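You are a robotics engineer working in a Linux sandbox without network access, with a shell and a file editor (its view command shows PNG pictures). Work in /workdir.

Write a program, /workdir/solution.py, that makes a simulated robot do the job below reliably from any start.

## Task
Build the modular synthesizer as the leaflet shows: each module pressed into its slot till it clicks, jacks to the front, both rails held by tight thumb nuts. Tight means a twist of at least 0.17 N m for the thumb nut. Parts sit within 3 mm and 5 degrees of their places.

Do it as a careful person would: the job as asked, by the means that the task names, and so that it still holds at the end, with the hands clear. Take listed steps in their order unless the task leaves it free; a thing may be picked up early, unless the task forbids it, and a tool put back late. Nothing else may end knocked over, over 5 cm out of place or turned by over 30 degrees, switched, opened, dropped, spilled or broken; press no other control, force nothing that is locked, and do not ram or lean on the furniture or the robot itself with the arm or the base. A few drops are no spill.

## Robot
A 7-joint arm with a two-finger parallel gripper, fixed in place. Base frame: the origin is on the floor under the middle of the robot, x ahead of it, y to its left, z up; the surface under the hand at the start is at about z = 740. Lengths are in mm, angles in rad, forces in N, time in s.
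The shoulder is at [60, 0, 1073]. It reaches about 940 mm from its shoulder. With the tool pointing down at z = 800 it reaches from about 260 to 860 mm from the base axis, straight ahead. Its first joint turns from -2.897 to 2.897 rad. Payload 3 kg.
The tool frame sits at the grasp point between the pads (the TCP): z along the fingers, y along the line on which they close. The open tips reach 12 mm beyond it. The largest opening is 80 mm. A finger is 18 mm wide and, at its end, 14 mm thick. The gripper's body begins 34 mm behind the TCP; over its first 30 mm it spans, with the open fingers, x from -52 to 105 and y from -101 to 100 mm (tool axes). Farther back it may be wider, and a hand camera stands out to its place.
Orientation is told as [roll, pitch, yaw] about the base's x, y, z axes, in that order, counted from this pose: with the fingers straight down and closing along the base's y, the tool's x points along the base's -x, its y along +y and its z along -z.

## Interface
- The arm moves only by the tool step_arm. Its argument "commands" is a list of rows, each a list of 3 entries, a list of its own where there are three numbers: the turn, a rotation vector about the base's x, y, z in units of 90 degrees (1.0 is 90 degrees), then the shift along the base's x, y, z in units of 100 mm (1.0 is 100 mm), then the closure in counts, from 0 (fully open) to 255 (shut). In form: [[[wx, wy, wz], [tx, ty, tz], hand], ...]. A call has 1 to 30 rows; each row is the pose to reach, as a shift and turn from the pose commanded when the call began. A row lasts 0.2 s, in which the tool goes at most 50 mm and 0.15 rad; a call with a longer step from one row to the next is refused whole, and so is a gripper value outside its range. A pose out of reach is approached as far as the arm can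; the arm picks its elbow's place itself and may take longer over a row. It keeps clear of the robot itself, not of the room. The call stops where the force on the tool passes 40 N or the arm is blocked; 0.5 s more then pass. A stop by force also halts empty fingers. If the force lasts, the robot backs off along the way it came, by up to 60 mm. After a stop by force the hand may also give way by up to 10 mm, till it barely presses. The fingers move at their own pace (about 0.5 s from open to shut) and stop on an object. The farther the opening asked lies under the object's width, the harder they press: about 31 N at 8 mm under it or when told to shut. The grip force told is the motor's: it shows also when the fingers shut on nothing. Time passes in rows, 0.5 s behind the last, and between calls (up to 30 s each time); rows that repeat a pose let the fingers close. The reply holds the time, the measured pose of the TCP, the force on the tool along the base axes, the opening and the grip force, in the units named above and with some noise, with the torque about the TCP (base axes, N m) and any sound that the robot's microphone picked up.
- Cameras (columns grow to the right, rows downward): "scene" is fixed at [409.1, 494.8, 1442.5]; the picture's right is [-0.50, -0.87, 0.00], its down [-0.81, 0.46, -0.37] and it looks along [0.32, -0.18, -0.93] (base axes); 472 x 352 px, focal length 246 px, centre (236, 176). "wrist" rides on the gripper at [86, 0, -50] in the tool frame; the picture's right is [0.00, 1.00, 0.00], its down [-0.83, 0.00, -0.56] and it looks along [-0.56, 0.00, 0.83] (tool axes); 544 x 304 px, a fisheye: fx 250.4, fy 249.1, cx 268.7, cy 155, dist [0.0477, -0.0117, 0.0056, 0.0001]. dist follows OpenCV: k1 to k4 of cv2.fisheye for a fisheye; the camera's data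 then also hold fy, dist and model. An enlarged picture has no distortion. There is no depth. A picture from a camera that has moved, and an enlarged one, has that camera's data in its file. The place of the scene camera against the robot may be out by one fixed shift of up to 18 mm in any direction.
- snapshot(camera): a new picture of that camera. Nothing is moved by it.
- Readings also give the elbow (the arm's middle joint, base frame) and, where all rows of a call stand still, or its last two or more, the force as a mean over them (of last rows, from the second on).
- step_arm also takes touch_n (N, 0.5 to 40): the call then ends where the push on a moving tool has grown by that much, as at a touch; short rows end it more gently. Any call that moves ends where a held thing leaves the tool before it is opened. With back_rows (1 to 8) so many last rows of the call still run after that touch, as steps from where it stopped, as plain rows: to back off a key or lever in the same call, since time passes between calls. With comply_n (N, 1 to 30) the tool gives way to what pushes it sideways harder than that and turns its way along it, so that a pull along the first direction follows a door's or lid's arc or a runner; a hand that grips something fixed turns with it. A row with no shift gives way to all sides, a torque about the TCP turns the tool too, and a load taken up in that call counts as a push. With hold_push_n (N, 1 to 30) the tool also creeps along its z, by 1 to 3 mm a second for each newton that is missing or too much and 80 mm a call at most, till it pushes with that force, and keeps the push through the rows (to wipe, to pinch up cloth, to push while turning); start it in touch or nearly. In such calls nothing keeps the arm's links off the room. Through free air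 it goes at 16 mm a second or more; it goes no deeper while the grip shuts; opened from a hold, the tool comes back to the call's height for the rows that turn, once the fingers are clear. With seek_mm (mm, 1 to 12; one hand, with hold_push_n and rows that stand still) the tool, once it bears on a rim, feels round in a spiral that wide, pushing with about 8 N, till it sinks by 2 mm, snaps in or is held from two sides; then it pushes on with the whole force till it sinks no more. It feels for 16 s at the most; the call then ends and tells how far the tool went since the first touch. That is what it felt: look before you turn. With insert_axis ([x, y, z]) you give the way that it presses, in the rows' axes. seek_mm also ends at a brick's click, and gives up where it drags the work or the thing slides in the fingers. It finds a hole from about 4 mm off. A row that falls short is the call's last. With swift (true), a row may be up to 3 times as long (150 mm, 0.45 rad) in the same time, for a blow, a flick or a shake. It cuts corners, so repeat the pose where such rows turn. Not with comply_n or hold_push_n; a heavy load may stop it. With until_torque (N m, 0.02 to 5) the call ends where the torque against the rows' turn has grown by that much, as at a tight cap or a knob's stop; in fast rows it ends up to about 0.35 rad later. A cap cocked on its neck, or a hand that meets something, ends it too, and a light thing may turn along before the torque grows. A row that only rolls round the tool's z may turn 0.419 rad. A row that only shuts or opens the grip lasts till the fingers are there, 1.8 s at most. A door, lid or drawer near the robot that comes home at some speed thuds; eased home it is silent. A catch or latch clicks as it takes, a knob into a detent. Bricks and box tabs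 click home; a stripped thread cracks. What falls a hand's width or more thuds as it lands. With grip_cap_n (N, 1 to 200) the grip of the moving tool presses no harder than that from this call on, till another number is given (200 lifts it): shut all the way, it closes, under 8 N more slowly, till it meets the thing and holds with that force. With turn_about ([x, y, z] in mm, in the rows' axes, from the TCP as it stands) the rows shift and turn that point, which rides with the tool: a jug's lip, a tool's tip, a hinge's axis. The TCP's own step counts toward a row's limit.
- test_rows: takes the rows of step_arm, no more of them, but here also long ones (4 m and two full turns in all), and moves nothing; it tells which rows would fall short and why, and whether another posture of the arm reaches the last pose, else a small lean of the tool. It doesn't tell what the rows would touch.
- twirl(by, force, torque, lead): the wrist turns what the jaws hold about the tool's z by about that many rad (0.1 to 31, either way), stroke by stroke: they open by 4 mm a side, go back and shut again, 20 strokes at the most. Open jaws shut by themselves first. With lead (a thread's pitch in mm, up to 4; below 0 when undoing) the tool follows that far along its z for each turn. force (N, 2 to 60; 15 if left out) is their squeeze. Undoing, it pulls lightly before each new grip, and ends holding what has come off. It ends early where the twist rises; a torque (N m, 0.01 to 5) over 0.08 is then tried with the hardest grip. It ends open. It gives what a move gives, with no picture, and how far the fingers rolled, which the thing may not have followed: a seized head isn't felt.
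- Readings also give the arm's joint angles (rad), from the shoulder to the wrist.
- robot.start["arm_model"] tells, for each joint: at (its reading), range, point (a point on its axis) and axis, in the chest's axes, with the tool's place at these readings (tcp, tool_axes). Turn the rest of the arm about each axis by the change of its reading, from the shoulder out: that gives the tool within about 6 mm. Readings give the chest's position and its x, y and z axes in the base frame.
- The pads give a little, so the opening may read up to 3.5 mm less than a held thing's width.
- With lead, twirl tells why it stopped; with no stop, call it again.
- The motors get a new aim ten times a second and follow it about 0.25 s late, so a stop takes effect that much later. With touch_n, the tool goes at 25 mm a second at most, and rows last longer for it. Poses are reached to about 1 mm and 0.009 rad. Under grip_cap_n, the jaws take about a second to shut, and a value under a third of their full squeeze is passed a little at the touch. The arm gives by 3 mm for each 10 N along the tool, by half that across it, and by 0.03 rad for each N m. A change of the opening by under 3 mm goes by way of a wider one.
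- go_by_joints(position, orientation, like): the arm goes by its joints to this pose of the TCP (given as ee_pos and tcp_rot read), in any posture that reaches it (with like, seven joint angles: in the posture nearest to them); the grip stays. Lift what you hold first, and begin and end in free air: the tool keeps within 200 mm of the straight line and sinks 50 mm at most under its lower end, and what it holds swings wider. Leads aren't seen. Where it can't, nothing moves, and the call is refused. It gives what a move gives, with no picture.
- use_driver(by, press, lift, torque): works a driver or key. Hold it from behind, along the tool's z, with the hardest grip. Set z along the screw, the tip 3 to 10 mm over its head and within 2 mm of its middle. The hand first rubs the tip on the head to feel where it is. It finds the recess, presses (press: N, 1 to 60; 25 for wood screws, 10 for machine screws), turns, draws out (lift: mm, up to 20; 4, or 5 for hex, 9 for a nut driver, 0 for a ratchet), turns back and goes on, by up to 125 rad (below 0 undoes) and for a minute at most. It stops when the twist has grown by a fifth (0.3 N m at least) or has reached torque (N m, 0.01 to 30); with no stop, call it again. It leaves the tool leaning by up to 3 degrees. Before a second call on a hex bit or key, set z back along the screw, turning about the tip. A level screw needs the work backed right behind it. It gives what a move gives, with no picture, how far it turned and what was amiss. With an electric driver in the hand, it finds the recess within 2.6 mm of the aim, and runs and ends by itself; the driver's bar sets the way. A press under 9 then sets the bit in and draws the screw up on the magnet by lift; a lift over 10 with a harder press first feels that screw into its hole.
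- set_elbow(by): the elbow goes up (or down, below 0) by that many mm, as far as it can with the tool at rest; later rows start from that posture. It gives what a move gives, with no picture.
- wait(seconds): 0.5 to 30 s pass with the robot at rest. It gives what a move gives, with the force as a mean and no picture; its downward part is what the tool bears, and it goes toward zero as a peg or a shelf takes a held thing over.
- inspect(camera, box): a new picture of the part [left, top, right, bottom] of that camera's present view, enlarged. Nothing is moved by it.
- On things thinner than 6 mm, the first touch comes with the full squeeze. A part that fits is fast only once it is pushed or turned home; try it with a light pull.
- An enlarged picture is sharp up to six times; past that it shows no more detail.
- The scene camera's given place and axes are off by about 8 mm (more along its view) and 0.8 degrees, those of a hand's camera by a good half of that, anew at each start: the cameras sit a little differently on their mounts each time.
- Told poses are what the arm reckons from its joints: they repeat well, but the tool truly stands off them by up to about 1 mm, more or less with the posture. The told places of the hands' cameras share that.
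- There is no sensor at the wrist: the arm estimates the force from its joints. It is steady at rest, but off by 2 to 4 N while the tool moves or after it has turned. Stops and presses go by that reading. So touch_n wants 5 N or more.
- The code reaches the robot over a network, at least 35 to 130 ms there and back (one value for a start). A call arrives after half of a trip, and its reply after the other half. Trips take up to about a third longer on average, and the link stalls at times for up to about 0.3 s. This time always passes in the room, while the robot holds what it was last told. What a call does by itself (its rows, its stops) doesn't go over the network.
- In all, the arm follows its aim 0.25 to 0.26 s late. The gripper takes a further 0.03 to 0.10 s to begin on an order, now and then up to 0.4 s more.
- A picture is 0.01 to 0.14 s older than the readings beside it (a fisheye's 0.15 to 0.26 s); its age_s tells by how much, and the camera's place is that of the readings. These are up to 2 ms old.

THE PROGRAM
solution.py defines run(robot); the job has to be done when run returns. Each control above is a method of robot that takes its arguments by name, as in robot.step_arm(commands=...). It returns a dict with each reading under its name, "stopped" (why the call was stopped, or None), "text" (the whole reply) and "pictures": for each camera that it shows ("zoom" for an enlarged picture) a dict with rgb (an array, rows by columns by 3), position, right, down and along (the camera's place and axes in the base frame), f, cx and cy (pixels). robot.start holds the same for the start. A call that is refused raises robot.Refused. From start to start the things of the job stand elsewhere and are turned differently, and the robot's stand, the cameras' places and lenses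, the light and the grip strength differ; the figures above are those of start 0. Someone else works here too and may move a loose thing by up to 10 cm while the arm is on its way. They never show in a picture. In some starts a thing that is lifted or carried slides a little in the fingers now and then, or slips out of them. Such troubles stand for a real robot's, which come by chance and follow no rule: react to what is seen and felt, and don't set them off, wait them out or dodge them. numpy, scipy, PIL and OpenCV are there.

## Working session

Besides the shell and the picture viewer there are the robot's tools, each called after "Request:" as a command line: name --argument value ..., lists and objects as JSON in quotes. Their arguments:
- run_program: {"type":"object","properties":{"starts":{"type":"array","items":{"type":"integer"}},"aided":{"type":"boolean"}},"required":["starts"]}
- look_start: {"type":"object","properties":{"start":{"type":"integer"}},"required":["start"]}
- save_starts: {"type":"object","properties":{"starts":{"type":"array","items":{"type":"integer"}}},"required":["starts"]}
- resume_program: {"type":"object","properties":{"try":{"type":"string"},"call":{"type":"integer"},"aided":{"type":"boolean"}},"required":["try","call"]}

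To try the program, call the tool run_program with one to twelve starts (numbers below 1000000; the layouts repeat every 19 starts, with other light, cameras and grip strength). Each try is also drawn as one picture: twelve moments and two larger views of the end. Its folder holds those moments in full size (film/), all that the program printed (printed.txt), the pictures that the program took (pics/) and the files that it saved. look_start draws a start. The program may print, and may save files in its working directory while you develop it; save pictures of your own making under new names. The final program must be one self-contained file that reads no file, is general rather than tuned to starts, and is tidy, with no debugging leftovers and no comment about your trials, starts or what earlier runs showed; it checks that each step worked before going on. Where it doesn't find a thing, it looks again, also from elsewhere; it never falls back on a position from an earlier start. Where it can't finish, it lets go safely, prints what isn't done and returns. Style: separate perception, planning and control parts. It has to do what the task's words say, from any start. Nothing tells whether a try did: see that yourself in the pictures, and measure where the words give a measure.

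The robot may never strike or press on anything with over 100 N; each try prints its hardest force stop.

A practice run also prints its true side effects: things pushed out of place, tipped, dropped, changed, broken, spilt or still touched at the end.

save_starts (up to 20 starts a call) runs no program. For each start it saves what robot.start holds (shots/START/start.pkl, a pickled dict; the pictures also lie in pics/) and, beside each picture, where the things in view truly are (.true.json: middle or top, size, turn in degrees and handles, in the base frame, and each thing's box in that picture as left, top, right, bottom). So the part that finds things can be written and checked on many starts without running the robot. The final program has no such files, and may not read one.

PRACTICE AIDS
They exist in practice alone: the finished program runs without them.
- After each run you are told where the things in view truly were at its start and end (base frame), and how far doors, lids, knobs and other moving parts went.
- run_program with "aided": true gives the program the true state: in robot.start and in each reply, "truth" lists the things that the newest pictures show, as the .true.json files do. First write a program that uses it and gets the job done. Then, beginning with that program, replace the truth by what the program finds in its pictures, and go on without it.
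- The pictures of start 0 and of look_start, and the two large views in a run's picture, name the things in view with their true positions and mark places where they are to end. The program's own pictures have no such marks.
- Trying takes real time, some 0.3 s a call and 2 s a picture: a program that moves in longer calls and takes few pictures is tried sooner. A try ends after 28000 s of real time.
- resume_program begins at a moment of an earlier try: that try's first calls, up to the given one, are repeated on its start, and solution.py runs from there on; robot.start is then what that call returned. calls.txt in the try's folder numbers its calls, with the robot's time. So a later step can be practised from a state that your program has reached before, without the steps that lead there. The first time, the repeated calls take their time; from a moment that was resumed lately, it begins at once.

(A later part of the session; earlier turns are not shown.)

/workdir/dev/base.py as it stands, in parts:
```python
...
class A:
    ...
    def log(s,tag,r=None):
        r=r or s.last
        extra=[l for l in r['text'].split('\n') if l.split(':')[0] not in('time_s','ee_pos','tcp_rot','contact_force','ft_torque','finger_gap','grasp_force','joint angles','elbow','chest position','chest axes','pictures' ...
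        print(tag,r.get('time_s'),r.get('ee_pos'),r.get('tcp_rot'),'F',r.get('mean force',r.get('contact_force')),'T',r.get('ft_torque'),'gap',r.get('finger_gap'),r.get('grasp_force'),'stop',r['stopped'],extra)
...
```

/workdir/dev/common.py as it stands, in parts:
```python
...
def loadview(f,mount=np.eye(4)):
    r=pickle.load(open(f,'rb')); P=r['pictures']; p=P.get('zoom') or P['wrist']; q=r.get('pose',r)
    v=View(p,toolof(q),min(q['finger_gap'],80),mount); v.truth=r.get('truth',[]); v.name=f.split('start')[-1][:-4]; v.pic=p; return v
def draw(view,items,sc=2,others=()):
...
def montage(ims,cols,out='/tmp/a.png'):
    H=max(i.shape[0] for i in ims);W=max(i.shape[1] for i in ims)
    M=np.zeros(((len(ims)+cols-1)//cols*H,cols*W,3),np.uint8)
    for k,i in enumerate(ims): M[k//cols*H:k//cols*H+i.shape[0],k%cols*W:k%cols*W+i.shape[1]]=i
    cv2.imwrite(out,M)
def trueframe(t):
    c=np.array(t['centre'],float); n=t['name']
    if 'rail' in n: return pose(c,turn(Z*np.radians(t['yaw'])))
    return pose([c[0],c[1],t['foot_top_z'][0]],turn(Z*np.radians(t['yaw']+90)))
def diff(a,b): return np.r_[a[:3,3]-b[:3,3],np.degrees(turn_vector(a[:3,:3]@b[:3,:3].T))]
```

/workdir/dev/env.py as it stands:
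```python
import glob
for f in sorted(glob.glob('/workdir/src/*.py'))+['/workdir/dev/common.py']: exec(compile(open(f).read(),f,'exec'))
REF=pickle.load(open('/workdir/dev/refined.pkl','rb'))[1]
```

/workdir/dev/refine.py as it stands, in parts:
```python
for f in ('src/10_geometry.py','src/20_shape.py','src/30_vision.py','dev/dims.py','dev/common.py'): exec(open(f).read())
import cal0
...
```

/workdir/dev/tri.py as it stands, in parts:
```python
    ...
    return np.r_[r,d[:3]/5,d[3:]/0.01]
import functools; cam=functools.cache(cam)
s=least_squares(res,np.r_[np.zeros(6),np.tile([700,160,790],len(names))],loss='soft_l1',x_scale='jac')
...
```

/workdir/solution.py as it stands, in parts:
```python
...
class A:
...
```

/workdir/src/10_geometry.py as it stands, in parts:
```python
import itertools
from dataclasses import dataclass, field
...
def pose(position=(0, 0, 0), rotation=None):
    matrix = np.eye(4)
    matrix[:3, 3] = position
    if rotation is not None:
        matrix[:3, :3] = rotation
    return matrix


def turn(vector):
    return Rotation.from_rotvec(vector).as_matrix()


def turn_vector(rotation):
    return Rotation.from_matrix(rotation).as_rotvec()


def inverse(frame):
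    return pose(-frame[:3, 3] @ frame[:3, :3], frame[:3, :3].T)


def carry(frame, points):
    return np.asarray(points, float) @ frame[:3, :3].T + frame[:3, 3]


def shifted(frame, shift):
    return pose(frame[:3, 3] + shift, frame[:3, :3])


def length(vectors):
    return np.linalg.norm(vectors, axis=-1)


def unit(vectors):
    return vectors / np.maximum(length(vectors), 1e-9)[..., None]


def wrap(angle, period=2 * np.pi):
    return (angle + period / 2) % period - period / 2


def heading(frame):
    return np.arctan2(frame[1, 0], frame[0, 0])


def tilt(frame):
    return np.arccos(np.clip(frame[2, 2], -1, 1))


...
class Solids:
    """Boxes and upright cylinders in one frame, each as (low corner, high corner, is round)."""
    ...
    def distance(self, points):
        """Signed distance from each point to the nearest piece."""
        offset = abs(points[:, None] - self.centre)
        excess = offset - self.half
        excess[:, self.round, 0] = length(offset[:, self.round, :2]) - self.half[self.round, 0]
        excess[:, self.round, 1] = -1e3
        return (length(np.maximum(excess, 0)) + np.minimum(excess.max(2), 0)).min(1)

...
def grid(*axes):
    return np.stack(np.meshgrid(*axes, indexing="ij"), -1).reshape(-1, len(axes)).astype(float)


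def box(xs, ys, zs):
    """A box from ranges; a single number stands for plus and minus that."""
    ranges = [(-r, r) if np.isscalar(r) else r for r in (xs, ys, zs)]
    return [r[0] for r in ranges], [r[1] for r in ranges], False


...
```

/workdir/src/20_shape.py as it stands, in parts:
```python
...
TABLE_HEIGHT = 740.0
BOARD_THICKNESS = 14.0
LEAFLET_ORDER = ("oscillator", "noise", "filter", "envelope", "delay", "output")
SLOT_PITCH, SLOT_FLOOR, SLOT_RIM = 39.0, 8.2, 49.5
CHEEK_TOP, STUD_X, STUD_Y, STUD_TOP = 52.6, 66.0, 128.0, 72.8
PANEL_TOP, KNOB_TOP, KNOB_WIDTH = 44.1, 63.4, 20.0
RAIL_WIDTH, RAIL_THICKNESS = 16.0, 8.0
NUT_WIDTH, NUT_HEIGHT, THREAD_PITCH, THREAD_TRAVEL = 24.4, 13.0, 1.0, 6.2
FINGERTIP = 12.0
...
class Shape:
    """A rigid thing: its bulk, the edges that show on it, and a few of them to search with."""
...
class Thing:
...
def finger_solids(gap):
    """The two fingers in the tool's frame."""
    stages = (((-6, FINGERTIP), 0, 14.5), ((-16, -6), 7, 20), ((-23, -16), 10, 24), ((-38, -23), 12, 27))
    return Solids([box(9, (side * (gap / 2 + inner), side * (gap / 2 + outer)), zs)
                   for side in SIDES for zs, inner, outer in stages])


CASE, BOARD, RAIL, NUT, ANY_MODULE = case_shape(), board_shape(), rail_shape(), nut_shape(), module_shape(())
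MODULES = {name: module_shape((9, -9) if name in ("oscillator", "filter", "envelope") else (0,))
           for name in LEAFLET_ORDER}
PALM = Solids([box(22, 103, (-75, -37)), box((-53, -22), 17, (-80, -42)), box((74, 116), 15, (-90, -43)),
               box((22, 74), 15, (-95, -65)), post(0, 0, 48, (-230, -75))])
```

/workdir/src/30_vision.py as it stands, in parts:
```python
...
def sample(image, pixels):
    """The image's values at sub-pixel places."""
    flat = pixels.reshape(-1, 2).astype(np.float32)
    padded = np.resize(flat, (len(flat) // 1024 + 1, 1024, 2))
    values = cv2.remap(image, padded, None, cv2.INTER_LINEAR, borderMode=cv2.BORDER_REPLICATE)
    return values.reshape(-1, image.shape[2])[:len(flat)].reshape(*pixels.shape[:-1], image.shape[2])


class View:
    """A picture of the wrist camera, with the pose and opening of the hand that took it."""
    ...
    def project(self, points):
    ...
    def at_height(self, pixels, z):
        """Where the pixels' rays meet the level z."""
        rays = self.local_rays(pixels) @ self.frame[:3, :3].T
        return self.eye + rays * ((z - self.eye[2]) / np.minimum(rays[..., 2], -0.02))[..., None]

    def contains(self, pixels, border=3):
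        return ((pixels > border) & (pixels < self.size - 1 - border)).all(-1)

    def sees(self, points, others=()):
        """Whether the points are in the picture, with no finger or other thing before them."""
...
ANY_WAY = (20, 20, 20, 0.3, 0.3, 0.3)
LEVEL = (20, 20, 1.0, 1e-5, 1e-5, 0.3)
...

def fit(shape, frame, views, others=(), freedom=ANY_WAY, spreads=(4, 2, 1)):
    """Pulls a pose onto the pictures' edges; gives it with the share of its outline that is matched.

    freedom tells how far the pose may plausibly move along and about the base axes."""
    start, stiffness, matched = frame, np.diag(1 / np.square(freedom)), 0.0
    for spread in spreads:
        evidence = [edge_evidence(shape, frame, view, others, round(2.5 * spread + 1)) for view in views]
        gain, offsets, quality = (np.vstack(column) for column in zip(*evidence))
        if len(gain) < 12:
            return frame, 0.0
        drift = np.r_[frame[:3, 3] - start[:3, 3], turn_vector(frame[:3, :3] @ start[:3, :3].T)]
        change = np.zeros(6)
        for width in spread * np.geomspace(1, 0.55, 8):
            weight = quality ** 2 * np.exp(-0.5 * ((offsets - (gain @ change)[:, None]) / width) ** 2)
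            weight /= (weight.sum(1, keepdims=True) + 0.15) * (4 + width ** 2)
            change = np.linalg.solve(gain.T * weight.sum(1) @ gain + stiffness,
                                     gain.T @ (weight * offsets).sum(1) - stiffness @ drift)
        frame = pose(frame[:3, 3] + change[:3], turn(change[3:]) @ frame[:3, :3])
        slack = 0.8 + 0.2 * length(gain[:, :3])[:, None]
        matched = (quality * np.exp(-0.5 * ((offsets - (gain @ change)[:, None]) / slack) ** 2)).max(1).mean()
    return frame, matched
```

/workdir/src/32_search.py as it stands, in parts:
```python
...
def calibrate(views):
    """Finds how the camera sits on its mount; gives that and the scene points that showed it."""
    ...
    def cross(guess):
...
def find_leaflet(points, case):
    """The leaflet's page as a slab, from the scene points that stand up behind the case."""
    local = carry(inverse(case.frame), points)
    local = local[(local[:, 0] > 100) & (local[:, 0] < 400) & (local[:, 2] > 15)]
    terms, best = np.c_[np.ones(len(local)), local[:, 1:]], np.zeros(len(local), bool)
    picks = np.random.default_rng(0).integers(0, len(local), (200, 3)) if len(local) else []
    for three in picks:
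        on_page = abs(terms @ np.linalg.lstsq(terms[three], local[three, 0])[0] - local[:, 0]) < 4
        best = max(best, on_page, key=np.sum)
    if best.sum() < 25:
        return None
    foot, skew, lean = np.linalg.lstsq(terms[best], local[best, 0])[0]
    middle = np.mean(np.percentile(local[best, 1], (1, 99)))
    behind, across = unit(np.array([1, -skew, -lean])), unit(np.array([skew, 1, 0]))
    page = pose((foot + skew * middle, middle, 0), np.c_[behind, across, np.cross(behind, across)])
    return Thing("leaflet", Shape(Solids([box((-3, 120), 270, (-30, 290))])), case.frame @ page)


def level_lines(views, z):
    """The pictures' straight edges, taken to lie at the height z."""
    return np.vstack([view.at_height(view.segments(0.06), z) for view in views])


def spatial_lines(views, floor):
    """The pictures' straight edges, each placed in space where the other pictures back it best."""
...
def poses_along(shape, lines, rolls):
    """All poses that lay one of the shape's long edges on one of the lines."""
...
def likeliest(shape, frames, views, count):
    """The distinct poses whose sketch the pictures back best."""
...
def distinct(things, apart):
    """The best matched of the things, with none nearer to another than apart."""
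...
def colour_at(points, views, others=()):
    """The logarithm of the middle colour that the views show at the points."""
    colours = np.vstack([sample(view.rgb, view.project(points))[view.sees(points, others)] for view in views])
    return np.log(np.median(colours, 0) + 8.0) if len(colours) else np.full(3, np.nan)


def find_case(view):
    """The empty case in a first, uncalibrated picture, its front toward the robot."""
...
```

```bash
cd /workdir; cat >> src/32_search.py <<'E'


PANEL_HUES = {"oscillator": (1.0, -0.06), "filter": (0.17, -0.99), "envelope": (-0.6, 0.8), "delay": (-0.83, -0.55)}
GOOD_MATCH = 0.42


def module_name(frame, views, others):
    """Which module it is, by the colours of its panel and knob; None if they fit no module."""
    others = [*others, Thing("module", ANY_MODULE, frame)]
    spots = grid((-62, -56, -28, -22, 22, 27, 45, 62), (-15, -8, 0, 8, 15), [PANEL_TOP])
    panel = colour_at(carry(frame, spots), views, others)
    knob = colour_at(carry(frame, grid((-7, -4, -1), (-5, 0, 5), [KNOB_TOP])), views, others)
    hue, knob_lighter = panel[::2] - panel[1], knob.mean() - panel.mean()
    if knob_lighter > 0.3 and length(hue) < 0.4:
        return "noise"
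    if length(hue) > 0.18:
        return max(PANEL_HUES, key=lambda name: hue @ PANEL_HUES[name])
    return "output" if knob_lighter < -0.3 else None


def is_brass(colours):
    red, green, blue = np.moveaxis(colours, -1, 0)
    return ((red + green) / 2 - blue > 0.3) & (red - green > -0.3) & (red - green < 0.45) & (green - blue > red - green)


def level_if_near(thing, views, others, heights):
    """The thing fitted again as lying flat, if it nearly does so at one of the heights."""
    frame = thing.frame
    if tilt(frame) > 0.1 or min(abs(frame[2, 3] - z) for z in heights) > 4:
        return thing
    z = min(heights, key=lambda z: abs(frame[2, 3] - z))
    flat = pose([*frame[:2, 3], z], turn(Z * heading(frame)))
    flat = Thing(thing.name, thing.shape, *fit(thing.shape, flat, views, others, LEVEL, (2, 1)))
    return flat if flat.match > thing.match - 0.05 else thing


def clear_of(frames, shape, others):
    """The poses whose middle is not inside another thing."""
    middles = frames[:, :3] @ [*(shape.solids.low + shape.solids.high) / 2, 1]
    free = np.ones(len(frames), bool)
    for other in others:
        local = carry(inverse(other.frame), middles)
        near = ((local > other.shape.solids.low - 2) & (local < other.shape.solids.high + 2)).all(1)
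        free[near] &= other.shape.solids.distance(local[near]) > 2
    return frames[free]


def find_modules(views, floor, others, fallen=False):
    """Modules that stand on the board; with fallen, those in any attitude."""
    lines = spatial_lines(views, floor) if fallen else level_lines(views, floor + PANEL_TOP)
    frames = poses_along(ANY_MODULE, lines, np.radians(np.arange(-100, 101, 10)) if fallen else [0])
    found = []
    for frame in likeliest(ANY_MODULE, clear_of(np.vstack([frames, frames @ HALF_TURN]), ANY_MODULE, others), views, 24):
        fits = [fit(ANY_MODULE, way, views, others, ANY_WAY if fallen else LEVEL) for way in (frame, frame @ HALF_TURN)]
        frame, match = max(fits, key=lambda result: result[1])
        name = module_name(frame, views, others) if match > GOOD_MATCH - 0.05 else None
        if name:
            found += [Thing(name, MODULES[name], *fit(MODULES[name], way, views, others, ANY_WAY, (2, 1)))
                      for way in (frame, frame @ HALF_TURN)]
    return [level_if_near(module, views, others, [floor]) for module in distinct(found, 28) if module.match > GOOD_MATCH]


def find_rails(views, floor, others, fallen=False):
    """Rails that lie on their rests; with fallen, those in any attitude."""
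    lines = spatial_lines(views, floor) if fallen else level_lines(views, floor + RAIL_REST + RAIL_THICKNESS)
    frames = poses_along(RAIL, lines, np.radians(np.arange(-90, 91, 22.5)) if fallen else [0])
    found = []
    for frame in likeliest(RAIL, clear_of(frames, RAIL, others), views, 30):
        found.append(Thing("rail", RAIL, *fit(RAIL, frame, views, others, ANY_WAY if fallen else LEVEL)))
    if fallen:
        found += [Thing("rail", RAIL, *fit(RAIL, rail.frame @ pose(rotation=turn(X * roll)), views, others))
                  for rail in distinct(found, 10)[:6] for roll in np.radians((45, 90, 135))]
    rails = []
    for rail in distinct(found, 10):
        if rail.frame[2, 2] < 0:
            rail.frame = rail.frame @ pose(rotation=turn(X * np.pi))
        alone = all(length(carry(inverse(other.frame), rail.middle) / (280, 12, 12)) > 1 for other in rails)
        if alone and rail.match > GOOD_MATCH + 0.1:
            rails.append(rail)
    return [level_if_near(rail, views, others, [floor + RAIL_REST + RAIL_THICKNESS / 2]) for rail in rails]


def find_nuts(views, floor, others, fallen=False):
    """Nuts that lie flat on the board; with fallen, those at any height and in any attitude."""
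    heights = floor + (np.arange(-4, 90, 3) if fallen else np.array([NUT_HEIGHT - 1]))
    masks = [is_brass(np.log(cv2.blur(view.rgb, (5, 5)) + 8.0)).astype(np.float32) for view in views]
    masks = [cv2.blur(mask, (15, 15))[..., None] for mask in masks]
    spots = np.vstack([view.at_height(np.argwhere(mask[::3, ::3, 0] > 0.45)[:, None, ::-1] * 3.0, heights).reshape(-1, 3)
                       for view, mask in zip(views, masks)])
    votes = np.array([(sample(mask, view.project(spots))[:, 0] > 0.35) & view.contains(view.project(spots))
                      & (length(spots - view.eye) < 450) for view, mask in zip(views, masks)])
    spots = spots[votes.sum(0) > fallen]
    spots = spots[np.unique(np.rint(spots / 2.5) @ (1e8, 1e4, 1), return_index=True)[1]]
    leans = [np.zeros(3)] + [turn(Z * way) @ X * lean for lean in ((0.5, 1.0, np.pi / 2) if fallen else ())
                             for way in np.arange(0, 6.2, np.pi / 6)]
    found = []
    for rotation in turn(leans):
        frames = np.tile(pose(rotation=rotation), (len(spots), 1, 1))
        frames[:, :3, 3] = spots - rotation[:, 2] * (NUT_HEIGHT - 1)
        for frame in likeliest(NUT, clear_of(frames, NUT, others), views, 12 if rotation[2, 2] == 1 else 3):
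            nut = Thing("nut", NUT, *fit(NUT, frame, views, others, ANY_WAY if fallen else LEVEL))
            if nut.match > GOOD_MATCH + 0.1:
                found.append(nut)
    return [level_if_near(nut, views, others, [floor, floor - BOARD_THICKNESS]) for nut in distinct(found, 18)]
E
sed -i 's/^RAIL_WIDTH, RAIL_THICKNESS = 16.0, 8.0/RAIL_WIDTH, RAIL_THICKNESS, RAIL_REST = 16.0, 8.0, 8.0/' src/20_shape.py
cat > dev/t4.py <<'E'
exec(open('dev/env.py').read())
GOOD_MATCH=.3
def show(things,V):
    for t in things:
        key={'nut':'thumb','rail':'clamp'}.get(t.name,t.name)
        c=[x for v in V for x in v.truth if x['name'].startswith(key)]
        if not c: print('   ',t.name,'NO TRUTH',diff(t.frame,np.eye(4)),round(t.match,2)); continue
        x=min(c,key=lambda x:length(t.middle-x['centre']))
        print('   ',t.name,t.middle-x['centre'],'yaw',round(wrap(np.degrees(heading(t.frame))-x['yaw']-90*(t.name!='rail'),180 if t.name=='rail' else 360),1) if t.name!='nut' else '','tilt',round(np.degrees(tilt(t.frame))),x['tilt'],'m',round(t.match,2))
if __name__=='__main__':
  for s in (40,44,50,56):
    vs=[loadview(f'runs/015_start{s}/c{i}.pkl',REF[s]) for i in range(6)]
    c=Thing('case',CASE,trueframe([t for t in vs[0].truth if 'case' in t['name']][0])); print(s)
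    t=time.time(); ms=[]
    for i in (1,5): ms+=find_modules([vs[i]],754,[c])
    show(ms,vs); t1=time.time()
    show(find_rails([vs[0]],754,[c]+ms),vs); t2=time.time()
    for i in (1,5): show(find_nuts([vs[i]],754,[c]+ms),vs)
    print(t1-t,t2-t1,time.time()-t2)
E
python3 dev/t4.py; ls runs/014_start*/d*.pkl; grep -h -E "DROP|^rail|^nut|MOVED" runs/014_start{21,31,27}/printed.txt | cut -c1-250
```

```text
40
    filter [ 0.01  0.75 -0.43] yaw 0.0 tilt 0 0 m 0.78
    envelope [ 0.06  0.54 -0.43] yaw 0.2 tilt 0 0 m 0.76
    noise [ 0.    0.85 -0.3 ] yaw -0.2 tilt 0 0 m 0.67
    envelope [ 62.91 -84.46   5.26] yaw 9.3 tilt 2 0 m 0.51
    envelope [29.07 -3.36 -0.04] yaw -179.8 tilt 0 0 m 0.38
    envelope [ 26.02 -82.9    3.74] yaw -170.7 tilt 6 0 m 0.39
    filter [-30.27   0.73  -0.28] yaw -179.9 tilt 0 0 m 0.34
    filter [43.4   0.77 -0.39] yaw 179.9 tilt 0 0 m 0.32
    output [ 44.24 530.93  -0.67] yaw 179.8 tilt 0 0 m 0.32
    output [ 0.35  0.5  -0.45] yaw 0.1 tilt 0 0 m 0.85
    oscillator [ 0.69  0.38 -1.31] yaw 0.1 tilt 0 0 m 0.75
    delay [ 0.65  0.35 -0.72] yaw 0.2 tilt 0 0 m 0.71
    envelope [  35.25 -275.47    1.29] yaw -171.4 tilt 2 0 m 0.42
    envelope [  74.9  -274.81    0.21] yaw 8.4 tilt 0 0 m 0.35
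    oscillator [44.08  0.54 -0.52] yaw -179.9 tilt 0 0 m 0.32
    output [199.02  33.98  -0.26] yaw -173.9 tilt 0 0 m 0.33
    filter [ 225.23 -659.67   -2.85] yaw -2.1 tilt 6 0 m 0.34
    delay [-33.86   0.15  -0.78] yaw -179.7 tilt 0 0 m 0.32
    delay [44.47  0.57 -0.76] yaw -179.7 tilt 0 0 m 0.32
    oscillator [-47.94   0.3   -0.75] yaw -179.8 tilt 0 0 m 0.27
    rail [0.12 0.84 0.02] yaw -0.0 tilt 0 0 m 0.9
    rail [0.3  0.83 0.02] yaw -0.0 tilt 0 0 m 0.88
    rail [238.04  34.99  -0.  ] yaw -3.1 tilt 0 0 m 0.62
    rail [174.43 202.08   0.  ] yaw 82.1 tilt 0 0 m 0.58
    rail [ 415.59 -260.24    0.  ] yaw 67.4 tilt 0 0 m 0.56
    rail [-15.99   5.11   0.19] yaw -0.1 tilt 0 0 m 0.51
    nut [-0.25  0.66  0.54] yaw  tilt 0 0 m 0.7
    nut [0.14 0.82 0.51] yaw  tilt 0 0 m 0.7
4.755371809005737 1.1491289138793945 0.4014589786529541
44
    filter [ 0.53 -0.17 -1.02] yaw 0.0 tilt 0 0 m 0.8
    envelope [ 0.7  -0.4  -1.05] yaw -0.0 tilt 0 0 m 0.73
    noise [ 0.37 -0.23 -0.44] yaw -0.1 tilt 0 0 m 0.72
    envelope [  72.06 -109.21   -2.77] yaw 1.1 tilt 4 0 m 0.52
    noise [  32.81 -236.87    0.1 ] yaw 179.8 tilt 0 0 m 0.42
    filter [-34.59  -0.22  -0.42] yaw -179.9 tilt 0 0 m 0.37
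    envelope [43.89 -0.28 -0.34] yaw 180.0 tilt 0 0 m 0.34
    output [202.17 287.88  -0.27] yaw 145.9 tilt 0 0 m 0.33
    oscillator [241.29 317.02   0.95] yaw 139.6 tilt 6 0 m 0.37
    output [ 29.38 530.07  -1.07] yaw 179.8 tilt 0 0 m 0.32
    output [ 0.33 -0.   -0.37] yaw -0.0 tilt 0 0 m 0.84
    oscillator [ 0.47 -0.15 -1.07] yaw -0.0 tilt 0 0 m 0.77
    delay [ 0.07 -0.2  -0.36] yaw -0.0 tilt 0 0 m 0.74
    noise [  75.73 -412.4   -13.97] yaw -0.1 tilt 10 0 m 0.57
    oscillator [-34.45  -0.15  -0.81] yaw 180.0 tilt 0 0 m 0.35
    oscillator [33.35 -0.1  -0.48] yaw 0.0 tilt 0 0 m 0.33
    output [ 24.08 105.93  -0.14] yaw 1.3 tilt 0 0 m 0.31
    output [188.04  72.8    3.41] yaw -85.9 tilt 6 0 m 0.35
    delay [44.44 -0.29 -0.76] yaw 0.1 tilt 0 0 m 0.34
    delay [-34.14  -0.41  -0.7 ] yaw -179.9 tilt 0 0 m 0.32
    filter [ 183.44 -452.24   -5.77] yaw 3.2 tilt 1 0 m 0.32
    rail [ 0.36  0.08 -0.42] yaw -0.0 tilt 0 0 m 0.88
    rail [ 0.57  0.05 -0.36] yaw -0.0 tilt 0 0 m 0.87
    rail [240.48  -1.4   -0.  ] yaw -5.2 tilt 0 0 m 0.54
    rail [-15.77  -1.09   0.33] yaw -0.0 tilt 0 0 m 0.53
    rail [ 341.7  -269.38   -0.03] yaw -5.5 tilt 0 0 m 0.44
    nut [-66.58 -11.15   0.5 ] yaw  tilt 0 0 m 0.76
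    nut [ 0.31 -0.39  0.59] yaw  tilt 0 0 m 0.73
    nut [ 0.34 -0.26  0.5 ] yaw  tilt 0 0 m 0.81
    nut [ 0.37 -0.05  0.6 ] yaw  tilt 0 0 m 0.68
2.7485880851745605 1.029020071029663 0.32656145095825195
50
    filter [ 0.66  0.28 -0.85] yaw -0.0 tilt 0 0 m 0.79
    envelope [ 0.77  0.09 -1.  ] yaw -0.1 tilt 0 0 m 0.71
    output [225.9  259.32   1.14] yaw -6.9 tilt 7 0 m 0.69
    noise [ 0.74  0.32 -0.52] yaw -0.2 tilt 0 0 m 0.69
    envelope [  31.63 -103.87    3.96] yaw -0.1 tilt 0 0 m 0.41
    envelope [43.18  0.19 -0.3 ] yaw 179.9 tilt 0 0 m 0.32
    output [  7.37 495.26   0.17] yaw 12.8 tilt 0 0 m 0.33
    filter [77.29 -0.28 -0.93] yaw -0.7 tilt 0 0 m 0.3
    output [ 0.11  0.18 -0.5 ] yaw 0.5 tilt 0 0 m 0.79
    oscillator [ 0.46  0.17 -1.31] yaw 0.1 tilt 0 0 m 0.73
    delay [ 0.36  0.09 -0.78] yaw 0.2 tilt 0 0 m 0.71
    envelope [  49.17 -293.49    0.55] yaw 0.9 tilt 2 0 m 0.44
    delay [43.72  0.28 -0.8 ] yaw 0.3 tilt 0 0 m 0.32
    output [ -2.19 -35.9    2.47] yaw 13.0 tilt 6 0 m 0.31
    output [-10.02  46.15  -8.65] yaw -179.9 tilt 5 0 m 0.31
    delay [-1.09 27.36  0.12] yaw -179.9 tilt 0 0 m 0.31
    rail [ 0.17  0.25 -0.57] yaw -0.0 tilt 0 0 m 0.9
    rail [ 0.33 -0.02 -0.12] yaw -0.0 tilt 0 0 m 0.87
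    rail [234.37  51.14   0.  ] yaw -2.4 tilt 0 0 m 0.86
    rail [ 80.47 -30.28   0.  ] yaw -0.1 tilt 0 0 m 0.65
    rail [ 337.45 -130.11   -0.04] yaw 74.9 tilt 0 0 m 0.53
    rail [-15.87   1.17   0.22] yaw -0.0 tilt 0 0 m 0.52
    rail [330.9  235.69  -0.03] yaw -19.5 tilt 0 0 m 0.43
    nut [0.45 0.22 0.51] yaw  tilt 0 0 m 0.68
    nut [-0.01  0.43  0.5 ] yaw  tilt 0 0 m 0.78
    nut [-0.11  0.42  0.49] yaw  tilt 0 0 m 0.77
2.555562734603882 0.8548190593719482 0.30119943618774414
56
    filter [ 0.34  0.27 -0.69] yaw 0.1 tilt 0 0 m 0.68
    envelope [ 0.54  0.29 -0.9 ] yaw -0.1 tilt 0 0 m 0.68
    noise [ 0.46  0.28 -0.82] yaw -0.1 tilt 0 0 m 0.63
    noise [  67.93 -231.39    7.82] yaw -179.5 tilt 1 0 m 0.51
    noise [  32.43 -238.61   -2.04] yaw -0.5 tilt 3 0 m 0.46
    output [189.29 322.47  -3.13] yaw -14.5 tilt 5 0 m 0.45
    envelope [43.35  0.35 -0.21] yaw -0.3 tilt 0 0 m 0.32
    filter [43.39  0.49 -0.16] yaw -179.6 tilt 0 0 m 0.29
    output [0.15 0.45 0.16] yaw 0.1 tilt 0 0 m 0.76
    oscillator [ 0.57  0.47 -1.08] yaw 0.0 tilt 0 0 m 0.69
    delay [ 0.55  0.3  -0.44] yaw -0.1 tilt 0 0 m 0.64
    noise [  70.45 -422.41    0.16] yaw -179.9 tilt 0 0 m 0.45
    rail [0.56 0.62 0.07] yaw 0.0 tilt 0 0 m 0.85
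    rail [0.62 0.58 0.09] yaw -0.0 tilt 0 0 m 0.82
    rail [-15.88  11.1    0.26] yaw -0.0 tilt 0 0 m 0.53
    rail [ 332.92 -208.49    0.  ] yaw 71.4 tilt 0 0 m 0.44
    nut [-167.42  -11.03    0.5 ] yaw  tilt 0 0 m 0.62
    nut [0.46 0.71 0.4 ] yaw  tilt 0 0 m 0.68
    nut [0.38 0.77 0.4 ] yaw  tilt 0 0 m 0.63
2.43528151512146 0.9147508144378662 0.2768895626068115
runs/014_start21/d1_0_0.pkl
runs/014_start21/d1_0_1.pkl
runs/014_start21/d1_0_2.pkl
runs/014_start21/d1_1_0.pkl
runs/014_start21/d1_1_1.pkl
runs/014_start21/d1_1_2.pkl
runs/014_start21/d1_2_0.pkl
runs/014_start21/d1_2_1.pkl
runs/014_start21/d1_2_2.pkl
runs/014_start21/d2_0_0.pkl
runs/014_start21/d2_0_1.pkl
runs/014_start21/d2_0_2.pkl
runs/014_start21/d2_1_0.pkl
runs/014_start21/d2_1_1.pkl
runs/014_start21/d2_1_2.pkl
runs/014_start21/dr0_0.pkl
runs/014_start21/dr0_1.pkl
runs/014_start21/dr0_2.pkl
runs/014_start31/dn1_0.pkl
runs/014_start31/dn1_1.pkl
runs/014_start31/dn1_2.pkl
runs/014_start31/dr0_0.pkl
runs/014_start31/dr0_1.pkl
runs/014_start31/dr0_2.pkl
DROP 1.9 ['noise module', [680.0, 490.0, 786.0], -90.0, 0] [679.9, 489.9, 891.8] ['noise module', [680.0, 491.0, 786.0], -90.0, 0]
DROP 1.2 ['noise module', [680.0, 491.0, 786.0], -90.0, 0] [670.1, 495.8, 830.1] ['noise module', [689.0, 489.0, 786.0], -96.0, 0]
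DROP 5.6 ['noise module', [689.0, 489.0, 786.0], -96.0, 0] [731.9, 218.7, 867.5] ['noise module', [693.0, 489.0, 786.0], -102.0, 0]
DROP 5.2 ['filter module', [680.0, 425.0, 786.0], -90.0, 0] [731.7, 179.7, 866.3] ['filter module', [676.0, 421.0, 786.0], -90.0, 0]
DROP 2.5 ['filter module', [676.0, 421.0, 786.0], -90.0, 0] [683.6, 389.2, 889.5] ['filter module', [675.0, 421.0, 786.0], -89.0, 0]
rail 2.3 [605.7, 160.0, 845.8] [['clamp rail', [617.0, 161.0, 770.0], -89.0, 90], ['clamp rail', [558.0, 160.0, 766.0], -90.0, 0]]
rail 3.6 [665.9, 161.3, 845.8] [['clamp rail', [617.0, 161.0, 770.0], -89.0, 90], ['clamp rail', [666.0, 160.0, 839.0], -90.0, 0]]
nut 4.0 [667.0, 30.2, 846.7] [[[778.0, 428.0, 760.0], 71.0, 0], [[795.0, 360.0, 760.0], -90.0, 0], [[795.0, -40.0, 760.0], -90.0, 0], [[666.0, 30.0, 840.0], -90.0, 0]]
rail 2.3 [507.0, 209.9, 845.7] [['clamp rail', [507.0, 209.0, 766.0], -90.0, 0], ['clamp rail', [458.0, 210.0, 766.0], -90.0, 0]]
rail 3.5 [565.2, 210.3, 846.3] [['clamp rail', [507.0, 209.0, 766.0], -90.0, 0], ['clamp rail', [564.0, 210.0, 838.0], -90.0, 0]]
nut 3.9 [564.9, 338.1, 847.3] [[[566.0, 338.0, 840.0], -100.0, 0], [[703.0, 426.0, 760.0], 177.0, 0], [[711.0, 2.0, 760.0], -102.0, 0], [[695.0, -60.0, 760.0], -90.0, 0]]
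nut 3.7 [577.1, 69.6, 847.8] [[[711.0, 2.0, 760.0], -102.0, 0], [[630.0, 7.0, 760.0], -99.0, 0]]
rail 4.3 [799.3, -39.1, 861.3] [['clamp rail', [799.0, -39.0, 851.0], -90.0, 3], ['clamp rail', [558.0, -40.0, 766.0], -90.0, 0]]
rail 3.6 [665.6, -41.2, 842.9] [['clamp rail', [845.0, 33.0, 809.0], -98.0, 38], ['clamp rail', [665.0, -40.0, 839.0], -90.0, 0]]
nut 4.0 [665.3, 88.8, 846.8] [[[666.0, 89.0, 840.0], 3.0, 0], [[809.0, 160.0, 760.0], 114.0, 0], [[795.0, -240.0, 760.0], -90.0, 0], [[795.0, -310.0, 760.0], -90.0, 0]]
nut 4.0 [665.4, -167.1, 846.8] [[[666.0, 88.0, 827.0], 3.0, 0], [[809.0, 160.0, 760.0], 114.0, 0], [[795.0, -240.0, 760.0], -90.0, 0], [[666.0, -166.0, 840.0], -90.0, 1]]
```

```bash
cd /workdir; python3 - <<'E'
s=open('src/30_vision.py').read()
s=s.replace("""        slack = 0.8 + 0.2 * length(gain[:, :3])[:, None]
        matched = (quality * np.exp(-0.5 * ((offsets - (gain @ change)[:, None]) / slack) ** 2)).max(1).mean()
    return frame, matched
""","""    slack = 0.8 + 0.2 * length(gain[:, :3])[:, None]
    matched = (quality * np.exp(-0.5 * ((offsets - (gain @ change)[:, None]) / slack) ** 2)).max(1)
    return frame, matched.sum() / max(len(matched), 0.45 * len(shape.edges))
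""").replace("start, stiffness, matched = frame, np.diag(1 / np.square(freedom)), 0.0","start, stiffness = frame, np.diag(1 / np.square(freedom))")
open('src/30_vision.py','w').write(s)
E
cat > dev/t5.py <<'E'
__name__='x'; exec(open('dev/t4.py').read())
GOOD_MATCH=.38
vs=[loadview(f'runs/014_start21/v{i}.pkl') for i in range(9)]; REF[21],P21=calibrate(vs)
ims=[]
for s,n,f in ((21,'d1_0',find_modules),(21,'d2_1',find_modules),(21,'dr0',find_rails),(31,'dr0',find_rails),(31,'dn1',find_nuts),(21,'d2_1',find_nuts)):
    vs=[loadview(f'runs/014_start{s}/{n}_{i}.pkl',REF[s]) for i in range(3)]
    c=Thing('case',CASE,trueframe([t for t in loadview(f'runs/014_start{s}/v0.pkl').truth if 'case' in t['name']][0])); 
    o=[c,Thing('leaflet',Shape(Solids([box((-3,120),270,(-30,290))])),c.frame@pose((135,0,0),turn(Y*.52)))]
    if f is not find_modules: o+=[Thing('m',ANY_MODULE,trueframe(t)) for t in vs[0].truth if ' module' in t['name']]
    t=time.time(); r=f(vs,754,o,True); print(s,n,round(time.time()-t,1)); show(r,vs)
    ims.append(draw(vs[0],[(t.shape,t.frame) for t in r],1.7))
montage(ims,2)
E
python3 dev/t5.py
```

```text
21 d1_0 10.1
    filter [-0.94 -0.19  0.18] yaw -0.0 tilt 0 0 m 0.67
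    noise [-1.18 -0.37  0.13] yaw 0.1 tilt 0 0 m 0.64
    envelope [-0.96  0.02  0.51] yaw 0.1 tilt 0 0 m 0.61
    noise [ 103.36 -347.34   -2.32] yaw 89.0 tilt 49 0 m 0.57
    filter [ 220.36 -345.86   25.84] yaw 132.9 tilt 68 0 m 0.5
    output [-177.99  880.17  -86.12] yaw -9.8 tilt 40 0 m 0.46
21 d2_1 10.0
    filter [-0.67 -0.76 -0.95] yaw -0.4 tilt 0 0 m 0.68
    envelope [-0.67 -0.35 -0.55] yaw 0.1 tilt 0 0 m 0.67
    noise [-0.43 -0.6  -1.3 ] yaw 0.1 tilt 0 0 m 0.56
    output [-353.63  550.83  -19.95] yaw -179.4 tilt 37 0 m 0.45
21 dr0 8.2
    rail [-0.49 -0.78 -0.11] yaw 0.0 tilt 0 0 m 0.69
    rail [  1.2   -3.27 -35.62] yaw 0.1 tilt 88 0 m 0.48
31 dr0 7.2
    rail [0.98 0.17 0.81] yaw 0.1 tilt 8 0 m 0.79
    rail [ 0.55  0.28 -0.13] yaw 0.1 tilt 10 0 m 0.75
    rail [-306.51  -90.65  -37.53] yaw -34.9 tilt 38 0 m 0.65
    rail [-257.14  -82.46    2.93] yaw -34.2 tilt 43 0 m 0.56
    rail [  9.17  -1.92 -33.68] yaw 0.1 tilt 80 0 m 0.55
    rail [  2.17  -0.03 -31.43] yaw 0.1 tilt 90 0 m 0.55
    rail [-200.9   -30.66   54.77] yaw -68.4 tilt 42 0 m 0.49
31 dn1 14.8
    nut [-0.4  -0.01  0.98] yaw  tilt 0 0 m 0.74
    nut [-0.24  0.46  1.02] yaw  tilt 0 0 m 0.7
    nut [  -1.48 -174.82   -7.17] yaw  tilt 43 0 m 0.6
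21 d2_1 31.5
    nut [-0.64 -0.32 -0.4 ] yaw  tilt 0 0 m 0.72
    nut [-0.71 -0.26 -0.42] yaw  tilt 0 0 m 0.7
    nut [-40.42 -11.29  28.06] yaw  tilt 67 0 m 0.49
```

```bash
cd /workdir; grep -h -E "SLID|heard.*pop" runs/014_start*/printed.txt | cut -c1-260 | head -24
cat > src/34_bench.py <<'E'


FINDERS = {"rail": find_rails, "nut": find_nuts, **dict.fromkeys(LEAFLET_ORDER, find_modules)}


def refit(thing, views, others, freedom=ANY_WAY, slack=0.0):
    """The thing's pose and match in new pictures, if it has shifted by up to slack on the level."""
    starts = [thing.frame]
    if slack:
        steps = np.arange(-slack, slack + 1, 2)
        starts += likeliest(thing.shape, np.array([shifted(thing.frame, s) for s in grid(steps, steps, [0])]), views, 2)
    fits = [fit(thing.shape, start, views, others, freedom) for start in starts]
    return Thing(thing.name, thing.shape, *max(fits, key=lambda result: result[1]))


def refit_in_hand(thing, view):
    """The held thing's pose, allowing for a slide and a swing between the pads."""
    shape, steps = thing.shape, np.arange(-10, 10.1, 1.0)
    slides = grid([0] if shape is RAIL else steps, [0], steps)
    moves = np.array([pose(slide, swing) for swing in turn(np.outer(np.arange(-0.3, 0.31, 0.03), Y)) for slide in slides])
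    starts = [thing.frame] + likeliest(shape, view.tool @ moves @ inverse(view.tool) @ thing.frame, [view], 2)
    freedom = (0.5, 0.01, 2, 0.05, 0.003, 0.01) if shape is RAIL else (3, 3, 3, 0.05, 0.05, 0.1)
    fits = [fit(shape, start, [view], (), freedom, (6, 3, 1.5)) for start in starts]
    best = max(fits, key=lambda result: result[1])
    return Thing(thing.name, shape, *(best if best[1] > fits[0][1] + 0.03 else fits[0]))


class Bench:
    """What is known of the things on the table."""

    def __init__(self):
        self.case = self.leaflet = None
        self.loose, self.fitted = [], []

    @property
    def floor(self):
        return self.case.frame[2, 3]

    def things(self, *without):
        if self.case is None:
            return []
        fixed = [Thing("board", BOARD, self.case.frame), self.case, self.leaflet]
        return [thing for thing in fixed + self.fitted + self.loose if thing and thing not in without]

    def forget(self, thing):
        for group in (self.loose, self.fitted):
            if thing in group:
                group.remove(thing)

    def rest_heights(self, thing):
        lift = RAIL_THICKNESS / 2 if thing.shape is RAIL else 0
        return [self.floor + lift + z for z in (0, -BOARD_THICKNESS, RAIL_REST)]

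    def is_plausible(self, thing):
        """Whether the thing rests on something without being inside anything."""
        return -3 < room_for(carry(thing.frame, thing.shape.solids.skin(4)), self.things(thing)) < 4

    def in_sight(self, thing, view):
        points = carry(thing.frame, thing.shape.sketch[:, :3])
        return length(thing.middle - view.eye) < 400 and view.sees(points, self.things(thing)).mean() > 0.7

    def track_case(self, views, freedom=(1, 1, 0.3, 1e-5, 1e-5, 0.004)):
        """Follows the case's small shifts between its blocks; tells whether it was seen."""
        frame, match = fit(CASE, self.case.frame, views, self.things(self.case), freedom, least_seen=0.05)
        note("case", diff(frame, self.case.frame), match)  #DEV
        if match > 0.3:
            self.case.frame = frame
        return match > 0.3

    def take_stock(self, views, finders, fallen=False):
        """Forgets loose things that have left their places, and adds those that the finders see."""
        finders = list(finders)
        for thing in list(self.loose):
            showing = [view for view in views if self.in_sight(thing, view)]
            if showing:
                seen = refit(thing, showing, self.things(thing), (3, 3, 1, 0.01, 0.01, 0.05))
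                if seen.match < GOOD_MATCH or length(seen.middle - thing.middle) > 3:
                    note("gone", thing.name, thing.middle, seen.match, seen.middle)  #DEV
                    self.forget(thing)
                    finders.append(FINDERS[thing.name])
        for finder in (find_modules, find_rails, find_nuts):
            for thing in finder(views, self.floor, self.things(), fallen) if finder in finders else []:
                twins = [t for t in self.things() if t.name == thing.name and finder is find_modules]
                note("found", thing.name, thing.middle, tilt(thing.frame), thing.match, self.is_plausible(thing))  #DEV
                if self.is_plausible(thing) and all(t in self.loose and t.match < thing.match for t in twins):
                    self.loose = [t for t in self.loose if t not in twins] + [thing]
E
cat > src/40_planning.py <<'E'


# ======================================================================== planning

DOWN = np.diag([-1.0, 1.0, -1.0])
WRIST_RANGE = (-1.8, 3.35)
PALM_SKIN = PALM.skin(7)


def hand_pose(position, yaw=0.0, lean=(0, 0)):
    return pose(position, turn([*lean, 0]) @ turn(Z * yaw) @ DOWN)


def bearing(frame):
    return np.arctan2(frame[1, 3], frame[0, 3])


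def hand_numbers(tool):
    """Position, yaw and lean of the hand, the yaw counted so that the wrist can take it."""
    up = -tool[:3, 2]
    lean = unit(np.cross(Z, up)) * np.arccos(np.clip(up[2], -1, 1))
    middle = bearing(tool) + np.mean(WRIST_RANGE)
    yaw = middle + wrap(heading(turn(-lean) @ tool[:3, :3] @ DOWN) - middle)
    return np.r_[tool[:3, 3], yaw, lean[:2]]


def between(start, goal, stride, swing=0.13):
    """Evenly spaced hand poses after start up to goal."""
    first, last = hand_numbers(start), hand_numbers(goal)
    way = last - first
    count = int(np.ceil(max(length(way[:3]) / stride, (abs(way[3]) + length(way[4:])) / swing, 1e-6)))
    return [hand_pose(n[:3], n[3], n[4:]) for n in np.linspace(first, last, count + 1)[1:]]


def suits_wrist(tool):
    numbers = hand_numbers(tool)
    return WRIST_RANGE[0] < numbers[3] - bearing(tool) < WRIST_RANGE[1] and length(numbers[4:]) < 1.05


@functools.cache
def finger_skin(gap):
    return finger_solids(gap).skin(3.5)


def hand_room(tool, gap, obstacles):
    """The hand's clearance beyond the least that it needs."""
    return min(room_for(carry(tool, finger_skin(round(gap))), obstacles) - 1.0,
               room_for(carry(tool, PALM_SKIN), obstacles) - 3.0)


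def route(start, goal, gap, obstacles, load=None):
    """Waypoints of the lowest clear way up, across and down; load is a held thing's skin in the tool's frame."""
    def is_clear(tool, margin):
        return (load is None or room_for(carry(tool, load), obstacles) > margin) and hand_room(tool, gap, obstacles) > margin

    if all(is_clear(tool, 12) for tool in between(start, goal, 12, 0.1)):
        return [goal]
    for rise in np.arange(0, 200, 4):
        z = max(start[2, 3], goal[2, 3]) + rise
        over_start, over_goal = (shifted(end, Z * (z - end[2, 3])) for end in (start, goal))
        if all(is_clear(tool, 6) for tool in [over_start] + between(over_start, over_goal, 10, 0.08)):
            return [over_start, over_goal, goal]
    return None


def lookout(camera, target, distance, yaw=0.0, pitch=0.0):
    """The hand pose whose camera has the target in the part of its picture that the fingers leave free."""
    rotation = turn(Z * yaw) @ turn(Y * pitch) @ DOWN
    sight = camera[:3, 3] + distance * unit(camera[:3, 2] - 0.12 * camera[:3, 1])
    return pose(target - rotation @ sight, rotation)


def seat_of_module(name):
    return pose((0, (2.5 - LEAFLET_ORDER.index(name)) * SLOT_PITCH, SLOT_FLOOR))


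def seat_of_rail(end):
    return pose((STUD_X * end, 0, CHEEK_TOP + RAIL_THICKNESS / 2), turn(Z * np.pi / 2))


def seat_of_nut(end, side):
    return pose((STUD_X * end, STUD_Y * side, CHEEK_TOP + RAIL_THICKNESS))


def symmetries(shape):
    """Turns that leave the shape as it is."""
    if shape is RAIL:
        return [pose(rotation=turn(axis * np.pi)) for axis in (0 * X, X, Y, Z)]
    return [pose(rotation=turn(Z * spin)) for spin in np.arange(12 if shape is NUT else 1) * np.pi / 6]


@dataclass
class Grip:
    """The hand's pose to take a thing, and its pose in the thing's frame once it has shut."""
    tool: np.ndarray
    hold: np.ndarray
    width: float
    opening: float
    cost: float


def possible_grips(thing):
    """Ways to take the thing between the pads, the plainest first."""
    if thing.shape is RAIL:
        faces = [(turn(X * quarter * np.pi / 2), *((RAIL_THICKNESS, RAIL_WIDTH) if quarter % 2 == 0
                                                   else (RAIL_WIDTH, RAIL_THICKNESS))) for quarter in range(4)]
        holds = [(face @ turn(Z * spin), height / 2 - 5.5, width, 0) for face, height, width in faces for spin in (0, np.pi)]
    else:
        tips, width = (2.3, NUT_WIDTH) if thing.shape is NUT else (PANEL_TOP + 2, KNOB_WIDTH)
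        spins = np.arange(-12, 12) * np.pi / 12
        costs = abs(wrap(spins + heading(thing.frame))) if thing.shape is NUT else abs(spins) + abs(np.sin(2 * spins))
        holds = [(turn(Z * spin), tips, width, 0.03 * cost) for spin, cost in zip(spins, costs)]
    leans = (0, 0.2, -0.2, 0.4, -0.4, 0.6, -0.6, 0.8, -0.8, 1.0, -1.0)
    rolls = (0, 0.15, -0.15, 0.3, -0.3) if thing.shape is RAIL else (0,)
    rises = (0, 3, 6) if tilt(thing.frame) > 0.7 and thing.shape is not RAIL else (0,)
    grips = []
    for (face, tips, width, cost), lean, roll, rise in itertools.product(holds, leans, rolls, rises):
        height = tips + FINGERTIP * np.cos(lean) + 9 * abs(np.sin(lean))
        hold = pose(face[:, 2] * height + thing.frame[2, :3] * rise, face @ turn(Y * lean) @ DOWN)
        tool = thing.frame @ hold @ pose(Z * 9, turn(X * roll)) @ pose(-Z * 9)
        if suits_wrist(tool):
            cost += lean ** 2 + 4 * roll ** 2 + 2 * (1 + tool[2, 2]) + 0.02 * rise
            grips += [Grip(tool, hold, width, width + 14, cost), Grip(tool, hold, width, width + 6, cost + 0.06)]
    return sorted(grips, key=lambda grip: grip.cost)


def transfers(thing, goals, obstacles):
    """Pairs of a grip and a goal for which the hand is clear both in taking the thing and in leaving it."""
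    def is_clear(tool, gap, things):
        return all(hand_room(tool @ pose(-Z * back), gap, things) > 0 for back in (0, 8, 16, 30))

    for grip in possible_grips(thing):
        if is_clear(grip.tool, grip.opening, obstacles + [thing]):
            ends = [(abs(hand_numbers(end @ grip.hold)[3] - hand_numbers(grip.tool)[3]) + 0.2 * rank, end)
                    for rank, goal in enumerate(goals) for end in goal @ symmetries(thing.shape)
                    if suits_wrist(end @ grip.hold)]
            clear = (end for _, end in sorted(ends, key=lambda pair: pair[0])
                     if is_clear(shifted(end @ grip.hold, 3 * Z), grip.width + 5, obstacles))
            yield from ((grip, end) for end in itertools.islice(clear, 2))


def resting_places(thing, bench):
    """Free places on the board to set the thing down and take it anew, the nearest first."""
    if thing.shape is RAIL:
        flat = [pose((x, 0, RAIL_REST + RAIL_THICKNESS / 2), turn(Z * np.pi / 2)) for x in (-150, -135, -175)]
        places = flat + [place @ pose(Z * 4, turn(X * 0.7 * side)) for place in flat for side in SIDES]
    else:
        places = [pose((x, y * side, 0), turn(Z * spin)) for x in (-120, -50, 20) for y in (215, 265, 315)
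                  for side in SIDES for spin in ((0,) if thing.shape is NUT else (0, np.pi / 2, -np.pi / 2, np.pi))]
    others, skin = bench.things(thing)[1:], thing.shape.solids.skin(8)
    free = [place for place in bench.case.frame @ places if room_for(carry(place, skin), others) > 15]
    return sorted(free, key=lambda place: length(place[:3, 3] - thing.middle) + 200 * tilt(place))[:16]
E
cat >> src/20_shape.py <<'E'

def room_for(points, things, enough=25.0):
    """The least distance from the points to the things, told up to enough."""
    least = enough
    for thing in things:
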